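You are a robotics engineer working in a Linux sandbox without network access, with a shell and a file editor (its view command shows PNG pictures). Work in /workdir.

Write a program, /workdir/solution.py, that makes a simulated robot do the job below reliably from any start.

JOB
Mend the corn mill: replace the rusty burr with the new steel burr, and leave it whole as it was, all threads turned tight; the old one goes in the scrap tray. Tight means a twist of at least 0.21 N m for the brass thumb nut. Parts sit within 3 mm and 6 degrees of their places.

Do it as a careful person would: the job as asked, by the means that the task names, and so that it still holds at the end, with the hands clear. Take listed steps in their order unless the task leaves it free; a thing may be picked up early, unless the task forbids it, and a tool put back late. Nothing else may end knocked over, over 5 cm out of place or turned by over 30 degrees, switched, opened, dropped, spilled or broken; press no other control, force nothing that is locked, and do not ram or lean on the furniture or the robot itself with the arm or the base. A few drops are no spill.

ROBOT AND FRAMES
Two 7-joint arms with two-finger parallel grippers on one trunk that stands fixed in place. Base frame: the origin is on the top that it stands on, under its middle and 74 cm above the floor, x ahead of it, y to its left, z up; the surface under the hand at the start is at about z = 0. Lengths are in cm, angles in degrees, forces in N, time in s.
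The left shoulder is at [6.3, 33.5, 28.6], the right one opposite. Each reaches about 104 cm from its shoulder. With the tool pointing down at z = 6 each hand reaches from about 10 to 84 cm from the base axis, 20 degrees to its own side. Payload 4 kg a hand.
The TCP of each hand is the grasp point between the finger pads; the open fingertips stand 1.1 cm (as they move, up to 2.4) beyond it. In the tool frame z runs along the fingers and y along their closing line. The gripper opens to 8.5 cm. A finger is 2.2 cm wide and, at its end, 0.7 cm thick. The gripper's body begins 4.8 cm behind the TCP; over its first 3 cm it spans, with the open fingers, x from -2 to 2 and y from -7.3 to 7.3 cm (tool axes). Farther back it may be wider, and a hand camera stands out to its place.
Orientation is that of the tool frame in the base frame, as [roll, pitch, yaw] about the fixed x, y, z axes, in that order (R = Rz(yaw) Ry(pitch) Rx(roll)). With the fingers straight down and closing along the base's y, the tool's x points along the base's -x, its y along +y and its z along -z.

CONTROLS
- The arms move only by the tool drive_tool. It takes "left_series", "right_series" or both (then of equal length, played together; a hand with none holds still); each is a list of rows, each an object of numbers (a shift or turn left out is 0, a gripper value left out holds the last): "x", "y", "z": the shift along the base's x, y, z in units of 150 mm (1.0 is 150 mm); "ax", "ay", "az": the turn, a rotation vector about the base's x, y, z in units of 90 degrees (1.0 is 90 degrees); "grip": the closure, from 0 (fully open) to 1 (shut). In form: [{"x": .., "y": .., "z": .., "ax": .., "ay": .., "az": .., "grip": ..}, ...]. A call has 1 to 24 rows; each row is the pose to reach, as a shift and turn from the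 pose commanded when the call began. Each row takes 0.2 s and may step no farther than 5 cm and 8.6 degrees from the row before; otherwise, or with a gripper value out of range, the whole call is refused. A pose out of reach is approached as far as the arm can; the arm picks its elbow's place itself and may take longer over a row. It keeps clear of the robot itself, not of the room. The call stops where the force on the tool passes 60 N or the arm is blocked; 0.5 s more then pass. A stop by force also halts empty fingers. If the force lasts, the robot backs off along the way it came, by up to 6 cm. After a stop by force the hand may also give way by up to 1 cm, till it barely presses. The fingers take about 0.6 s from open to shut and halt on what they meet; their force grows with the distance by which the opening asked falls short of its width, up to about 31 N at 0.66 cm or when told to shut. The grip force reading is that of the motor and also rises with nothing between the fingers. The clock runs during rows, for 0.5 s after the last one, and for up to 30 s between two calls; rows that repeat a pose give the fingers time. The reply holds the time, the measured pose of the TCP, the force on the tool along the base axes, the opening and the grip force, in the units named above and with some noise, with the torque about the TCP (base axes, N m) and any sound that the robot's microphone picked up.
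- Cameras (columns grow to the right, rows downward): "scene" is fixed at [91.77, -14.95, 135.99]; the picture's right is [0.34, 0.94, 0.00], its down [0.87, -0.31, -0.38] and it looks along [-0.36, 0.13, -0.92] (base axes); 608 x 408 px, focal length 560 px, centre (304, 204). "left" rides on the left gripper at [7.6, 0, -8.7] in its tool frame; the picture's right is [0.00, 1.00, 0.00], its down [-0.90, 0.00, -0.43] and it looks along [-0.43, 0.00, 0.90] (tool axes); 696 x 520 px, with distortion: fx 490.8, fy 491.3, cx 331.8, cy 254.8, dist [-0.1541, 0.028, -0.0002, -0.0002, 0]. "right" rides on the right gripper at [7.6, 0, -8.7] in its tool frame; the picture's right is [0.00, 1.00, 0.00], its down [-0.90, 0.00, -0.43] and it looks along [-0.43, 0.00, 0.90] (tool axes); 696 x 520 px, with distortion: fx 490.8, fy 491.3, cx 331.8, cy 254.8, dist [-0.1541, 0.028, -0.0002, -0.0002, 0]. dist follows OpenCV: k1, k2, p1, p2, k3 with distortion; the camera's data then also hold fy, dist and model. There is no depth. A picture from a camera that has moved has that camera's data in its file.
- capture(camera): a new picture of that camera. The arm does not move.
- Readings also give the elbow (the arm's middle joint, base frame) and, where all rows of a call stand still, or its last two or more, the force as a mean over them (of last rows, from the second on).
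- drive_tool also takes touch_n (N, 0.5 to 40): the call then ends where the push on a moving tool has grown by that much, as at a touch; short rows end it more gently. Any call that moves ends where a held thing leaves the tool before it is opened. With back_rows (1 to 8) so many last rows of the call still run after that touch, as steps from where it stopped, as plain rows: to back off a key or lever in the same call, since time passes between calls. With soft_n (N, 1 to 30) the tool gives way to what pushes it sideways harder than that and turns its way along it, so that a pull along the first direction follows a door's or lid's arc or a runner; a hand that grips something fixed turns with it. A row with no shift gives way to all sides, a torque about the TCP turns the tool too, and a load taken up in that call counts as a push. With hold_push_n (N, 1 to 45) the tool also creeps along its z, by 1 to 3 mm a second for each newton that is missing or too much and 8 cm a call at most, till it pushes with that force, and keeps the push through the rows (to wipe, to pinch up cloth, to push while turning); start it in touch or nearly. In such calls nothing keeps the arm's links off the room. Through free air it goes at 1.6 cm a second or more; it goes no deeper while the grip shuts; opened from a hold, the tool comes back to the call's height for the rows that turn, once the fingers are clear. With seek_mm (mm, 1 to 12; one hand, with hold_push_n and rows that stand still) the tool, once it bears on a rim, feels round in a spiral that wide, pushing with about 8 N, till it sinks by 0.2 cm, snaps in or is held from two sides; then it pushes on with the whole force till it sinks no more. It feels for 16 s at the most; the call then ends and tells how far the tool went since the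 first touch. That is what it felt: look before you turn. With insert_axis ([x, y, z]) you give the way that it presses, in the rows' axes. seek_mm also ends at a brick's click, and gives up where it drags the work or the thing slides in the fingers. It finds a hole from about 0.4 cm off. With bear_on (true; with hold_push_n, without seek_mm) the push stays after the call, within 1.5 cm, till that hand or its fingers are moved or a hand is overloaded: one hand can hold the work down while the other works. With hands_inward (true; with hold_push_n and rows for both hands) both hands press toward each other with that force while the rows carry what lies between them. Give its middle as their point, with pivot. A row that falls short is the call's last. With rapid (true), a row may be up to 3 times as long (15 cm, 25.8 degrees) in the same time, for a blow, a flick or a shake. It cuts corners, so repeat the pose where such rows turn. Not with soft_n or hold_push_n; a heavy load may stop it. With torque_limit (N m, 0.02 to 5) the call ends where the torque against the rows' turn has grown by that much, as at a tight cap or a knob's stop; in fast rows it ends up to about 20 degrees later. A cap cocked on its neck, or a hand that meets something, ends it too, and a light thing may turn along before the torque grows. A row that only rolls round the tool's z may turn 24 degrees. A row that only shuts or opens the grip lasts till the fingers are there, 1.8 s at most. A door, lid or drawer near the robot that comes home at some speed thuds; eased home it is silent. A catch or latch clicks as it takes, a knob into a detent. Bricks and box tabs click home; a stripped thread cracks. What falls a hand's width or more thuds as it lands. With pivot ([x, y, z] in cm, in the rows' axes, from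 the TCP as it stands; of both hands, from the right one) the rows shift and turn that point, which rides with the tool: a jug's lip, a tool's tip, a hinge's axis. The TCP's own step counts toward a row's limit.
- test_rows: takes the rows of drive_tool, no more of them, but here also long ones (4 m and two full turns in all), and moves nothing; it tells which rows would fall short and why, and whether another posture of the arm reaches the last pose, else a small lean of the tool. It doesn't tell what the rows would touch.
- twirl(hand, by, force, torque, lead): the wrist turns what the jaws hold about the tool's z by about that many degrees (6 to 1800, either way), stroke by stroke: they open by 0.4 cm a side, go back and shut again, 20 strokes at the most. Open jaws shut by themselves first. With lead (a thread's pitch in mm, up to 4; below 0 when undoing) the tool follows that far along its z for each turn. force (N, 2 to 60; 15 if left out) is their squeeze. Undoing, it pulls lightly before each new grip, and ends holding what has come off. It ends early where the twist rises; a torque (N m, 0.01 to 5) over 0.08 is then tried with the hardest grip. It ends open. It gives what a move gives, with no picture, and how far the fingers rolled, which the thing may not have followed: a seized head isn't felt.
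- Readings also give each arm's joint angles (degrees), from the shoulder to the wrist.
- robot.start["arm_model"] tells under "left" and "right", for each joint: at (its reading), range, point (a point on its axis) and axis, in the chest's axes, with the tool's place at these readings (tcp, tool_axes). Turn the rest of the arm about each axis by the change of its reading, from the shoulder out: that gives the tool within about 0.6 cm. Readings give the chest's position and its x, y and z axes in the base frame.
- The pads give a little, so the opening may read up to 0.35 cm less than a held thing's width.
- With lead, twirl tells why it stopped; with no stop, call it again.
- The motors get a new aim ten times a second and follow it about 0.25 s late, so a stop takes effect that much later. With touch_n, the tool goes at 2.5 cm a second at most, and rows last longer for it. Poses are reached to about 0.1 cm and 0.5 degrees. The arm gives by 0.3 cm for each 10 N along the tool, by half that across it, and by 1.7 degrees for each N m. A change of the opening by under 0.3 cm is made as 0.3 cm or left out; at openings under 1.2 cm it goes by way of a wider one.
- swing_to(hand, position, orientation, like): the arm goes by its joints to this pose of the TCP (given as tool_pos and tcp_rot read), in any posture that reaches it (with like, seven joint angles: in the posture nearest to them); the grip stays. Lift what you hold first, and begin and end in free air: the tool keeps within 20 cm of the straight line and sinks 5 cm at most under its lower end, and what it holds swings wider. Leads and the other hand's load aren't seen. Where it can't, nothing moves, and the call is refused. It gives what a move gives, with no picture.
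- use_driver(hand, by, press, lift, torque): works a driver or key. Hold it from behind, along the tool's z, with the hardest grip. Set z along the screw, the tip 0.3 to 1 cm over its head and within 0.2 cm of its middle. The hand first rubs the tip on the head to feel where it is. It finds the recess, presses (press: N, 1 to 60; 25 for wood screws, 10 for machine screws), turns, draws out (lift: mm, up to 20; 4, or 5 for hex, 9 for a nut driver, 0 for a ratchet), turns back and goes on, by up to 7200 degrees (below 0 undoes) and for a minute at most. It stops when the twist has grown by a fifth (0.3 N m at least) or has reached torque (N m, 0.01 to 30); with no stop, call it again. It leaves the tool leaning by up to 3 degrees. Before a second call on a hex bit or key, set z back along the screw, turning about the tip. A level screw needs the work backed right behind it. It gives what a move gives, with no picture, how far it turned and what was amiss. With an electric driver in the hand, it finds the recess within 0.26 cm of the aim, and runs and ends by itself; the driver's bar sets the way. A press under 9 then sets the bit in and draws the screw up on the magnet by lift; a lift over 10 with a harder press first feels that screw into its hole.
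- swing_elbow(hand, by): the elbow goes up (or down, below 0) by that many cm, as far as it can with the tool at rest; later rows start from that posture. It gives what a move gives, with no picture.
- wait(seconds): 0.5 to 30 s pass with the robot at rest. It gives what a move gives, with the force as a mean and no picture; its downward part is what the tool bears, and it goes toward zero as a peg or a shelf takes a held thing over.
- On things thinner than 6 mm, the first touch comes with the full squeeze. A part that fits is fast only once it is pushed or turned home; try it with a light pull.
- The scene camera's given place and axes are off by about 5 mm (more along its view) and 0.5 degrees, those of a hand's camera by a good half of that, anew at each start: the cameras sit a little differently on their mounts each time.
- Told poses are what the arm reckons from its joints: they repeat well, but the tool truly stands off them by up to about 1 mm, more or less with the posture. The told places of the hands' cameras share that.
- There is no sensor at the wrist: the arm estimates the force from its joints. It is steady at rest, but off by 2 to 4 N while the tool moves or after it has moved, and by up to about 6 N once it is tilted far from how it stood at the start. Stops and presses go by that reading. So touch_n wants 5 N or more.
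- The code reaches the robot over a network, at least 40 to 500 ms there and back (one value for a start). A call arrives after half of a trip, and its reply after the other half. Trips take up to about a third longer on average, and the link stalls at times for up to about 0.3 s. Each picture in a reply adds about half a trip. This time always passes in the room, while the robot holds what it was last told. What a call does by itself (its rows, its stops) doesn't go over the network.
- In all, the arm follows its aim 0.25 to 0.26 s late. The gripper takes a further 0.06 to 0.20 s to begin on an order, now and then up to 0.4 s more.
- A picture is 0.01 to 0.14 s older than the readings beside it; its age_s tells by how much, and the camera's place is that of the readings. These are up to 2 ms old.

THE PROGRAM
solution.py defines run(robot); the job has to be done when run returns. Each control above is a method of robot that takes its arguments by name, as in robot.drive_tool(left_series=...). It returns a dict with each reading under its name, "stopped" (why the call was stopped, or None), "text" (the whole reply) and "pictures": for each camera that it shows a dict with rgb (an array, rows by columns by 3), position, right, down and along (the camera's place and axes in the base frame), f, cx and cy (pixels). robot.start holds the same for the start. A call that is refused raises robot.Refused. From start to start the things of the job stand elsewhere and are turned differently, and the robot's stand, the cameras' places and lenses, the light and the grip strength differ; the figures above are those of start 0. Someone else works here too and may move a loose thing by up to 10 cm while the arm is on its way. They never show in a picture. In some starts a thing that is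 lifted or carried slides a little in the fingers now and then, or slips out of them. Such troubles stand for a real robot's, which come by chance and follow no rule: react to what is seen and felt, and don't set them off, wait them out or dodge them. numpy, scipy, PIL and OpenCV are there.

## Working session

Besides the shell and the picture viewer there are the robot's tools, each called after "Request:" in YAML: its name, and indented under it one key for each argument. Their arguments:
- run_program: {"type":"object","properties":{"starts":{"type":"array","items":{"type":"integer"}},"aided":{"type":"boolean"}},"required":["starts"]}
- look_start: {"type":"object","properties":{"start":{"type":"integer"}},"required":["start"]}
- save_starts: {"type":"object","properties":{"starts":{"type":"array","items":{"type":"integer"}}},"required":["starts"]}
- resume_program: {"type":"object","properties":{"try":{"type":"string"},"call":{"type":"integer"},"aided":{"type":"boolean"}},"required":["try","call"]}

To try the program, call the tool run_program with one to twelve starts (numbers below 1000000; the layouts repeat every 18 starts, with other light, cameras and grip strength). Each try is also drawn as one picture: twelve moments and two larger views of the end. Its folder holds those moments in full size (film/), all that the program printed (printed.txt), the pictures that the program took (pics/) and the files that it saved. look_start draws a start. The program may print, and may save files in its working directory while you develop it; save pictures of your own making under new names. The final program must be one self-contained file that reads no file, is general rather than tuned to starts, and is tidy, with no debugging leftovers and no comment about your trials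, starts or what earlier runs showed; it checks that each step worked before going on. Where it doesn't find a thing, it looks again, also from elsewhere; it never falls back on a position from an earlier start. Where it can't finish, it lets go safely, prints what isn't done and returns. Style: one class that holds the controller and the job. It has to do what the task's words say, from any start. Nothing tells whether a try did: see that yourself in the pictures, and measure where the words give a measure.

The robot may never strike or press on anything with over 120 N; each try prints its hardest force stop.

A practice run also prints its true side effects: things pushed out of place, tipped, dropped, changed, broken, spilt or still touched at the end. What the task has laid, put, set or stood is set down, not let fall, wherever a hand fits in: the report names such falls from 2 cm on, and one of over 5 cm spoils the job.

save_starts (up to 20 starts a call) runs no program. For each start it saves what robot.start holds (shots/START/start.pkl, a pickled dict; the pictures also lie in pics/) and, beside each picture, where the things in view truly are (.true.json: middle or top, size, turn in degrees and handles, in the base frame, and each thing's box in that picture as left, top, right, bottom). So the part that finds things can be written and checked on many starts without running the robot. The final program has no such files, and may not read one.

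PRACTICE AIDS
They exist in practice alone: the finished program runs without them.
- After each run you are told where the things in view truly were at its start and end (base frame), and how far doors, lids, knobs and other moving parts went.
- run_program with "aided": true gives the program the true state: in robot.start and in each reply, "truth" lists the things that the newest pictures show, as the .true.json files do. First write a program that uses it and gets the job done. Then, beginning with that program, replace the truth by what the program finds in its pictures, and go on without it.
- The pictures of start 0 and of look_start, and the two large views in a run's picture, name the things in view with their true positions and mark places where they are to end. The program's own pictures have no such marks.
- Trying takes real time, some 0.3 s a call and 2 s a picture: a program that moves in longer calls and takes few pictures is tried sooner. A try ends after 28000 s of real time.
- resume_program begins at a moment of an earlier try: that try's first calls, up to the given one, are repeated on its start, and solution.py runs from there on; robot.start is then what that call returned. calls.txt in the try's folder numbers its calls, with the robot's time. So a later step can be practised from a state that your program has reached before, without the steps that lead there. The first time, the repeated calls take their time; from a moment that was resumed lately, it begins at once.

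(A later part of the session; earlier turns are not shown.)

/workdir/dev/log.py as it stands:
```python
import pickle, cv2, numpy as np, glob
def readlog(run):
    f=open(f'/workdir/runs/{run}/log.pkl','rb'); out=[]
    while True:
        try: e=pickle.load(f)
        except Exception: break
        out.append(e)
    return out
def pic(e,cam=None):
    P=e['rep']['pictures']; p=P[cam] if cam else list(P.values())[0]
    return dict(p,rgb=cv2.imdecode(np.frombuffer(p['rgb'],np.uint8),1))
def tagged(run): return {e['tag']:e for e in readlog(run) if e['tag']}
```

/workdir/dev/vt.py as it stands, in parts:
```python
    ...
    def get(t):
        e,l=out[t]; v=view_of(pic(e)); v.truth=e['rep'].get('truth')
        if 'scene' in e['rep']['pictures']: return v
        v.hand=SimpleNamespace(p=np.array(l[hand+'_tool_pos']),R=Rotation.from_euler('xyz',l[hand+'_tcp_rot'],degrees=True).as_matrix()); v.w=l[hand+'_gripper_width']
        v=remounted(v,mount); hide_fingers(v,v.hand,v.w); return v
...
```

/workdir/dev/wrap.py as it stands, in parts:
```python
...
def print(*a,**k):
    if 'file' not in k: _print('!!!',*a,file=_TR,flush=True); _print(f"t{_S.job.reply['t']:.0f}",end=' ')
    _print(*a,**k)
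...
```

```bash
cd /workdir/runs && grep -n "" 010_start10/trace.txt | sed -n '1,32p' | cut -c1-250; echo ...; grep -n "" 010_start10/trace.txt | awk -F: '$1>95' | grep -v "PIC" | awk '/rusty_burr/{f=1} f' | cut -c1-270 | head -70
```

```text
1:      fit mill [18.04 -17.67 0.00] yaw 90.0 tilt 0.0 e0.57 c0.74 ERR 1.04 -0.67 0.00 yaw -0.0 true tilt 0.0
2:      fit leaflet [-11.50 -9.93 0.00] yaw 80.1 tilt 0.0 e0.70 c0.74
3:1 t3 find_mill.use  [35.94 -46.02 52.02 | -180 -0.2 0.1] F2 2 0 Mz0.02 w8.53 J37 9 78 63 -10 114 -144 e70  
4:2 t10 measure_mill.regroup.swing_over swing_to [18.04 -9.66 45.99 | -75 25.0 0.2] F-0 -0 0 Mz-0.03 w8.53 J70 0 -4 84 -0 71 1 e71  
5:3 PIC measure_mill
6:      fit mill [17.02 -17.16 0.00] yaw 90.3 tilt 0.0 e0.43 c0.70 ERR 0.02 -0.16 0.00 yaw 0.3 true tilt 0.0
7:      fit leaflet [-12.95 -8.82 0.00] yaw 80.3 tilt 0.0 e0.63 c0.56
8:4 t14 measure_mill.move  [17.03 -17.17 27.11 | -78 0.1 0.0] F-0 -0 -0 Mz-0.07 w8.53 J74 30 -6 74 3 77 -2 e65  
9:5 t18 measure_mill.move  [17.05 -17.20 27.02 | 22 0.1 -0.2] F-1 -1 -0 Mz0.03 w8.53 J87 30 17 74 -8 77 -93 e65  
10:6 PIC measure_mill
11:7 t22 measure_mill.move  [17.04 -17.18 27.02 | -78 -0.1 0.1] F-1 -1 -1 Mz-0.13 w8.53 J74 30 -6 73 3 77 -2 e65  
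12:8 PIC measure_mill
13:9 t25 measure_mill.move  [17.06 -17.12 23.97 | -153 -0.0 -0.1] F-0 -1 1 Mz-0.18 w8.53 J64 33 -22 77 12 73 66 e64  
14:10 PIC measure_mill
15:11 t28 measure_mill.move  [17.11 -17.17 23.98 | 132 -0.0 -0.2] F-0 0 -0 Mz-0.12 w8.53 J55 37 -41 76 24 76 132 e62  
16:12 PIC measure_mill
17:      fit mill [17.10 -16.97 0.03] yaw 90.2 tilt 0.0 e0.55 c0.69 ERR 0.10 0.03 0.03 yaw 0.2 true tilt 0.0 mount -0.24 0.16 0.90 0.06 0.22 -0.12
18:      fit tray [14.60 9.77 0.00] yaw 101.9 tilt 0.0 e0.85 c1.00 ERR -0.00 -0.03 0.00 yaw 0.9 true tilt 0.0
19:      fit steel burr [26.27 -12.38 0.00] yaw 89.2 tilt 0.0 e0.86 c0.94 ERR 0.07 0.12 0.00 yaw 1.2 true tilt 0
20:   SPOT hopper -2 -18 0 90
21:   SPOT crank 28 -4 0 90
22:   SPOT nut 28 -26 0 90
23:13 t32 undo_nut.reach_for_nut.reach_for.travel.move:nut  [17.08 -16.96 25.48 | 132 -0.0 -0.2] F-1 0 -1 Mz-0.16 w5.31 J55 36 -42 75 24 78 132 e63  
24:14 PIC undo_nut.reach_for_nut.reach_for.confirm:nut
25:      fit nut [17.13 -16.97 15.56] yaw 90.2 tilt 0.5 e0.60 c1.00 ERR 0.13 0.03 -0.04 yaw 0.0 true tilt 0
26:15 t34 undo_nut.reach_for_nut.reach_for.move:nut  [17.09 -16.95 21.01 | 132 -0.0 -0.2] F-0 -0 -0 Mz-0.08 w4.32 J55 38 -39 80 24 71 131 e62  
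27:16 PIC undo_nut.reach_for_nut.reach_for.confirm:nut
28:      fit nut [17.09 -16.98 15.73] yaw 90.2 tilt 0.2 e0.68 c1.00 ERR 0.09 0.02 0.13 yaw 0.0 true tilt 0
29:17 t36 undo_nut.reach_for_nut.reach_for.move:nut  [17.09 -16.99 20.51 | 132 -0.0 -0.2] F-1 -2 -1 Mz-0.18 w4.32 J55 38 -39 80 25 70 131 e62  
30:18 t37 undo_nut.reach_for_nut.reach_for.move:nut  [17.07 -16.99 18.51 | 132 0.1 -0.3] F-1 -1 1 Mz-0.15 w4.32 J56 39 -39 82 26 68 130 e61  
31:19 t39 undo_nut.turn_nut.pinch.jaws:nut  [17.03 -17.03 18.54 | 132 0.1 -0.1] F-2 -2 2 Mz-0.03 w2.99 J56 39 -39 82 26 67 130 e61  
32:20 t44 undo_nut.turn_nut.move  [16.97 -17.04 18.63 | 72 -0.3 0.0] F-2 -2 -1 Mz-0.08 w2.99 J110 43 60 85 -39 74 -118 e59  
...
136:104 t210 scrap.take.reach_for.travel.move:rusty_burr  [17.22 -16.52 16.20 | -120 32.9 0.1] F-0 -1 0 Mz0.21 w7.6 J57 28 -5 112 -51 34 100 e66  
138:      fit rusty burr [17.10 -16.93 6.23] yaw 90.2 tilt 0.8 e0.80 c0.75 ERR 0.10 0.07 0.03 yaw 0.2 true tilt 0
139:106 t212 scrap.take.reach_for.move:rusty_burr  [17.24 -16.48 11.76 | -120 32.8 0.2] F-2 -2 -1 Mz0.12 w6.61 J54 33 -10 114 -57 27 110 e64  
141:      fit rusty burr [17.11 -16.92 6.20] yaw 90.2 tilt 0.7 e0.68 c0.42 ERR 0.11 0.08 0.00 yaw 0.2 true tilt 0
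142:108 t213 scrap.take.reach_for.move:rusty_burr  [17.22 -16.52 11.26 | -120 32.8 0.2] F-2 -2 -1 Mz0.18 w6.61 J53 34 -10 114 -58 26 110 e64  
143:109 t215 scrap.take.reach_for.move:rusty_burr  [17.25 -16.53 9.23 | -120 32.8 0.2] F-1 -1 0 Mz0.15 w6.61 J52 37 -12 115 -62 23 116 e62  
144:110 t217 scrap.take.pinch.jaws:rusty_burr  [17.24 -16.51 9.23 | -120 32.8 0.1] F-1 -1 2 Mz0.07 w5.51 J52 37 -12 115 -62 23 116 e62  
146:      fit rusty burr [17.12 -16.88 6.23] yaw 90.2 tilt 0.0 e0.54 c0.45 ERR 0.12 0.12 0.03 yaw 0.2 true tilt 0
147:112 t220 scrap.take.lift.move:rusty_burr  [17.30 -16.55 21.90 | -120 32.7 0.1] F-1 -2 -4 Mz0.05 w5.51 J61 22 0 107 -44 42 90 e68  
148:113 t222 scrap.carry.travel.move:rusty_burr  [14.92 9.99 11.40 | -170 32.9 0.0] F-2 -1 -5 Mz-0.05 w5.51 J36 27 -3 128 -30 51 155 e66  
150:      fit tray [14.82 9.77 0.00] yaw 101.5 tilt 0.0 e0.73 c0.91 ERR 0.22 -0.03 0.00 yaw 0.5 true tilt 0.0
151:115 t224 scrap.move:rusty_burr  [15.12 9.98 6.87 | -169 32.8 0.0] F-0 -2 -5 Mz-0.16 w5.51 J34 35 -5 130 -32 43 160 e63  
153:      fit tray [14.92 10.01 0.00] yaw 101.5 tilt 0.0 e0.95 c0.85 ERR 0.32 0.21 0.00 yaw 0.5 true tilt 0.0
155:      fit rusty burr [14.79 9.93 3.87] yaw 40.4 tilt 0.1 e0.85 c0.70 ERR 0.19 0.03 -0.03 yaw 0.4 true tilt 0
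156:118 t226 scrap.set_down.move:rusty_burr  [15.22 10.12 6.41 | -169 32.8 0.0] F-0 -2 -4 Mz-0.1 w5.51 J34 36 -5 130 -32 42 160 e63  
157:119 t228 scrap.set_down.lower.move:rusty_burr  [15.20 10.11 3.44 | -169 32.8 0.0] F-1 -2 -4 Mz-0.15 w5.51 J26 42 -15 130 -27 34 156 e60 stopped in row 6 (left hand): the force on the tool changed by as much as was asked; the commanded pose now li 
158:120 t229 scrap.set_down.let_go.jaws:rusty_burr  [15.20 10.11 3.45 | -169 32.8 0.0] F-1 -2 -1 Mz-0.16 w6.55 J26 42 -15 130 -27 34 156 e60  
159:121 t230 scrap.set_down.let_go.move:rusty_burr  [15.14 10.16 10.48 | -170 32.6 0.1] F-2 -2 -2 Mz-0.13 w6.55 J27 30 -14 128 -25 47 150 e65  
161:      fit rusty burr [14.89 10.09 0.40] yaw 40.4 tilt 0.0 e0.94 c1.00 ERR 0.19 0.09 0.00 yaw 0.4 true tilt 0
162:   SPOT steel burr 20 -32 0 90
163:123 t235 install.lay_aside.take.reach_for.travel.move:steel_burr  [17.13 -16.98 30.00 | -65 -0.1 0.0] F-1 0 -1 Mz-0.03 w7.57 J95 30 31 70 -15 83 0 e65  
164:124 t239 install.lay_aside.take.reach_for.travel.move:steel_burr  [26.30 -12.36 9.37 | 39 -0.1 0.0] F-0 -1 -0 Mz-0.17 w7.57 J96 47 52 95 -42 59 -70 e57  
166:      fit steel burr [26.26 -12.50 0.00] yaw 88.2 tilt 0.0 e0.90 c0.94 ERR 0.06 -0.00 0.00 yaw 0.2 true tilt 0
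167:126 t240 install.lay_aside.take.reach_for.move:steel_burr  [26.29 -12.49 4.93 | 38 -0.0 0.1] F-0 -0 1 Mz-0.08 w6.55 J94 51 48 96 -45 54 -67 e55  
169:      fit steel burr [26.25 -12.50 0.00] yaw 88.2 tilt 0.0 e0.92 c0.77 ERR 0.05 0.00 0.00 yaw 0.2 true tilt 0
170:128 t242 install.lay_aside.take.reach_for.move:steel_burr  [26.28 -12.41 4.36 | 38 -0.1 0.1] F0 -1 1 Mz-0.13 w6.55 J94 52 47 96 -46 54 -66 e54  
171:129 t244 install.lay_aside.take.reach_for.move:steel_burr  [26.32 -12.47 2.49 | 38 -0.1 0.1] F0 -0 2 Mz-0.04 w6.55 J93 53 46 97 -47 52 -65 e53  
172:130 t245 install.lay_aside.take.pinch.jaws:steel_burr  [26.28 -12.44 2.64 | 38 -0.1 0.1] F1 -0 5 Mz-0.06 w5.51 J93 53 46 97 -47 52 -65 e54  
174:      fit steel burr [26.32 -12.56 0.07] yaw 88.1 tilt 0.0 e0.94 c0.69 ERR 0.12 -0.06 0.07 yaw 0.1 true tilt 0
175:132 t247 install.lay_aside.take.lift.move:steel_burr  [26.26 -12.38 5.47 | 38 -0.1 0.1] F1 2 -2 Mz-0.13 w5.51 J94 51 49 96 -45 55 -67 e55  
176:133 t251 install.lay_aside.carry.travel.move:steel_burr  [20.27 -31.92 6.01 | -50 -0.0 -0.2] F0 -1 -3 Mz-0.27 w5.51 J88 63 28 50 -27 72 -14 e47  
178:      fit steel burr [20.27 -31.83 3.48] yaw -0.1 tilt 0.3 e0.95 c0.69 ERR 0.07 0.07 0.08 yaw -0.1 true tilt 0
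179:135 t252 install.lay_aside.set_down.move:steel_burr  [20.05 -32.07 5.49 | -50 -0.0 -0.2] F0 0 -4 Mz-0.14 w5.51 J88 64 30 50 -29 72 -14 e47  
180:136 t255 install.lay_aside.set_down.lower.move:steel_burr  [20.13 -32.06 2.64 | -50 -0.0 -0.2] F-1 -1 -2 Mz-0.12 w5.51 J88 66 29 51 -29 68 -14 e45 stopped in row 6 (left hand): the force on the tool changed by as much as was asked; the commanded pose now li 
181:137 t256 install.lay_aside.set_down.let_go.jaws:steel_burr  [20.14 -32.08 2.67 | -50 0.1 -0.2] F-1 -1 0 Mz-0.08 w6.55 J88 66 29 51 -29 68 -14 e45  
182:138 t257 install.lay_aside.set_down.let_go.move:steel_burr  [20.12 -32.06 6.89 | -50 -0.2 -0.1] F-1 -1 1 Mz-0.26 w6.55 J88 63 29 49 -27 73 -15 e47  
183:!!! Trouble: the arm fell short
184:139 t258 recover.jaws  [20.11 -32.06 6.86 | -50 -0.2 0.0] F-1 -1 1 Mz-0.25 w7.57 J88 63 29 49 -27 73 -15 e47  
185:140 t259 recover.move  [20.11 -32.06 6.86 | -50 -0.2 0.0] F-1 -1 1 Mz-0.25 w7.57 J88 63 29 49 -27 73 -15 e47  
186:!!! Trouble: the arm fell short
187:141 t260 recover.jaws  [20.11 -32.06 6.85 | -50 -0.2 0.0] F-1 -1 1 Mz-0.26 w8.53 J88 63 29 49 -27 73 -15 e47  
188:142 t261 recover.move  [20.11 -32.06 6.85 | -50 -0.2 0.0] F-1 -1 1 Mz-0.25 w8.53 J88 63 29 49 -27 73 -15 e47  
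189:!!! Trouble: the arm fell short
190:143 t262 recover.jaws  [20.11 -32.06 6.85 | -50 -0.2 0.0] F-1 -1 1 Mz-0.26 w8.53 J88 63 29 49 -27 73 -15 e47  
191:144 t263 recover.move  [20.11 -32.06 6.86 | -50 -0.2 0.0] F-1 -1 1 Mz-0.26 w8.53 J88 63 29 49 -27 73 -15 e47  
192:!!! Trouble: the arm fell short
193:145 t264 recover.jaws  [20.11 -32.06 6.85 | -50 -0.2 0.0] F-1 -1 1 Mz-0.26 w8.53 J88 63 29 49 -27 73 -15 e47  
194:146 t265 recover.move  [20.11 -32.06 6.86 | -50 -0.2 0.0] F-1 -1 1 Mz-0.25 w8.53 J88 63 29 49 -27 73 -15 e47  
195:!!! Trouble: the arm fell short
196:147 t266 recover.jaws  [20.11 -32.06 6.86 | -50 -0.2 0.0] F-1 -1 1 Mz-0.26 w8.53 J88 63 29 49 -27 73 -15 e47  
197:148 t267 recover.move  [20.11 -32.06 6.85 | -50 -0.2 0.0] F-1 -1 1 Mz-0.26 w8.53 J88 63 29 49 -27 73 -15 e47  
198:!!! Trouble: the arm fell short
199:149 t268 recover.jaws  [20.11 -32.06 6.86 | -50 -0.2 0.0] F-1 -1 1 Mz-0.26 w8.53 J88 63 29 49 -27 73 -15 e47  
200:150 t268 recover.move  [20.11 -32.06 6.85 | -50 -0.2 0.0] F-1 -1 1 Mz-0.26 w8.53 J88 63 29 49 -27 73 -15 e47  
201:!!! Trouble: the arm fell short
202:151 t269 recover.jaws  [20.11 -32.06 6.86 | -50 -0.2 0.0] F-1 -1 1 Mz-0.26 w8.53 J88 63 29 49 -27 73 -15 e47  
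203:152 t270 recover.move  [20.11 -32.06 6.85 | -50 -0.2 0.0] F-1 -1 1 Mz-0.25 w8.53 J88 63 29 49 -27 73 -15 e47  
204:!!! Trouble: the arm fell short
205:153 t271 give_up.recover.jaws  [20.11 -32.06 6.85 | -50 -0.2 0.0] F-1 -1 1 Mz-0.26 w8.53 J88 63 29 49 -27 73 -15 e47  
206:154 t272 give_up.recover.move  [20.11 -32.06 6.86 | -50 -0.2 0.0] F-1 -1 1 Mz-0.27 w8.53 J88 63 29 49 -27 73 -15 e47  
207:!!! Trouble: the arm fell short
208:155 t273 give_up.recover.jaws  [20.11 -32.06 6.86 | -50 -0.2 0.0] F-1 -1 1 Mz-0.26 w8.53 J88 63 29 49 -27 73 -15 e47  
209:156 t274 give_up.recover.move  [20.11 -32.06 6.85 | -50 -0.2 0.0] F-1 -1 1 Mz-0.26 w8.53 J88 63 29 49 -27 73 -15 e47  
210:!!! Trouble: the arm fell short
211:157 t275 give_up.recover.jaws  [20.11 -32.06 6.86 | -50 -0.2 0.0] F-1 -1 1 Mz-0.25 w8.53 J88 63 29 49 -27 73 -15 e47  
212:158 t276 give_up.recover.move  [20.11 -32.06 6.86 | -50 -0.2 0.0] F-1 -1 1 Mz-0.26 w8.53 J88 63 29 49 -27 73 -15 e47  
213:!!! Trouble: the arm fell short
214:159 t277 give_up.recover.jaws  [20.11 -32.06 6.85 | -50 -0.2 0.0] F-1 -1 1 Mz-0.26 w8.53 J88 63 29 49 -27 73 -15 e47  
215:160 t278 give_up.recover.move  [20.11 -32.06 6.85 | -50 -0.2 0.0] F-1 -1 1 Mz-0.26 w8.53 J88 63 29 49 -27 73 -15 e47  
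216:!!! Trouble: the arm fell short
```

```bash
cd /workdir/dev && python - <<'E'
from log import *
L=readlog('010_start10')
for e in L:
    if e['n'] in(133,138,140) and e['name']!='test_rows': print(e['n'],e['args'].get('left_series')[-1],'\n',e['rep']['text'][-700:],'\n')
E
grep -h "    test" ../runs/010_*/trace.txt | cut -c1-260 | sort | uniq -c | sort -rn | head -40
```

```text
133 {'x': -0.4028895, 'y': -1.2953337, 'z': 0.0449155, 'ax': 0.0013499, 'ay': 0.0010956, 'az': -0.9816918} 
 , 6.01]
left_tcp_rot: [179.8, 0.0, -50.3]
left_force: [0.0, -0.9, -2.8]
left_moment: [0.07, 0.02, -0.27]
left_gripper_width: 5.51
left_grasp_force: 41.4
left_joint angles: [87.5, 63.3, 28.3, 50.1, -26.7, 71.5, -14.5]
left_elbow: [8.29, -4.69, 47.21]
right_tool_pos: [35.96, -46.01, 51.98]
right_tcp_rot: [-179.9, 0.0, -179.9]
right_force: [2.5, 0.8, 0.5]
right_moment: [-0.11, 0.44, 0.01]
right_gripper_width: 8.53
right_grasp_force: 0.0
right_joint angles: [36.8, 9.1, 77.3, 63.2, -9.7, 114.3, -143.5]
right_elbow: [12.5, -29.5, 70.01]
left joints allow a turn about the tool's z of: [90.0, -170.0]
chest position: [-0.01, 0.01, 28.59]
chest axes: [[1.0, 0.0, 0.0], [0.0, 1.0, 0.0], [0.0, 0.0, 1.0]] 

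138 {'x': 0.0, 'y': 0.0, 'z': 0.4666667, 'ax': -0.0, 'ay': -0.0, 'az': -0.0} 
 rasp_force: 0.1
left_joint angles: [87.7, 63.3, 29.4, 48.8, -27.4, 73.4, -14.8]
left_elbow: [8.09, -4.7, 47.17]
left hand out of reach, approached as far as the arm can: row 2 (row 2: the arm would meet the other arm; short by 2.8 cm and 0.0 degrees)
right_tool_pos: [35.97, -46.0, 51.97]
right_tcp_rot: [-179.9, 0.0, -179.9]
right_force: [2.5, 0.8, 0.5]
right_moment: [-0.11, 0.46, 0.01]
right_gripper_width: 8.53
right_grasp_force: 0.1
right_joint angles: [36.7, 9.1, 77.3, 63.2, -9.7, 114.4, -143.5]
right_elbow: [12.5, -29.5, 70.01]
left joints allow a turn about the tool's z of: [90.0, -170.0]
chest position: [-0.01, 0.01, 28.59]
chest axes: [[1.0, 0.0, 0.0], [0.0, 1.0, 0.0], [0.0, 0.0, 1.0]] 

140 {'x': 0.0, 'y': 0.0, 'z': 0.4666667, 'ax': -0.0, 'ay': -0.0, 'az': -0.0} 
 rasp_force: 0.0
left_joint angles: [87.7, 63.3, 29.4, 48.8, -27.4, 73.4, -14.8]
left_elbow: [8.09, -4.7, 47.17]
left hand out of reach, approached as far as the arm can: row 1 (row 1: the arm would meet the other arm; short by 3.5 cm and 0.0 degrees)
right_tool_pos: [35.96, -46.0, 51.98]
right_tcp_rot: [-179.9, 0.0, -179.9]
right_force: [2.5, 0.8, 0.5]
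right_moment: [-0.11, 0.46, 0.01]
right_gripper_width: 8.53
right_grasp_force: 0.1
right_joint angles: [36.7, 9.1, 77.3, 63.2, -9.7, 114.4, -143.5]
right_elbow: [12.5, -29.5, 70.01]
left joints allow a turn about the tool's z of: [90.0, -170.0]
chest position: [-0.01, 0.01, 28.59]
chest axes: [[1.0, 0.0, 0.0], [0.0, 1.0, 0.0], [0.0, 0.0, 1.0]] 

      1     test lay_aside.carry.travel.way_over.reachable:hopper left hand would fall short: row 3, 4 (row 3: the arm would meet the other arm; short by 13.5 cm and 7.0 degrees; another posture of the arm reaches the last pose)
      1     test lay_aside.carry.travel.way_over.reachable:hopper left hand would fall short: row 3, 4 (row 3: the arm would meet the other arm; short by 12.7 cm and 3.0 degrees; another posture of the arm reaches the last pose)
      1     test lay_aside.carry.travel.way_over.reachable:hopper left hand would fall short: row 2, 3 (row 2: the arm would meet the other arm; short by 13.1 cm and 6.0 degrees; another posture of the arm reaches the last pose)
```

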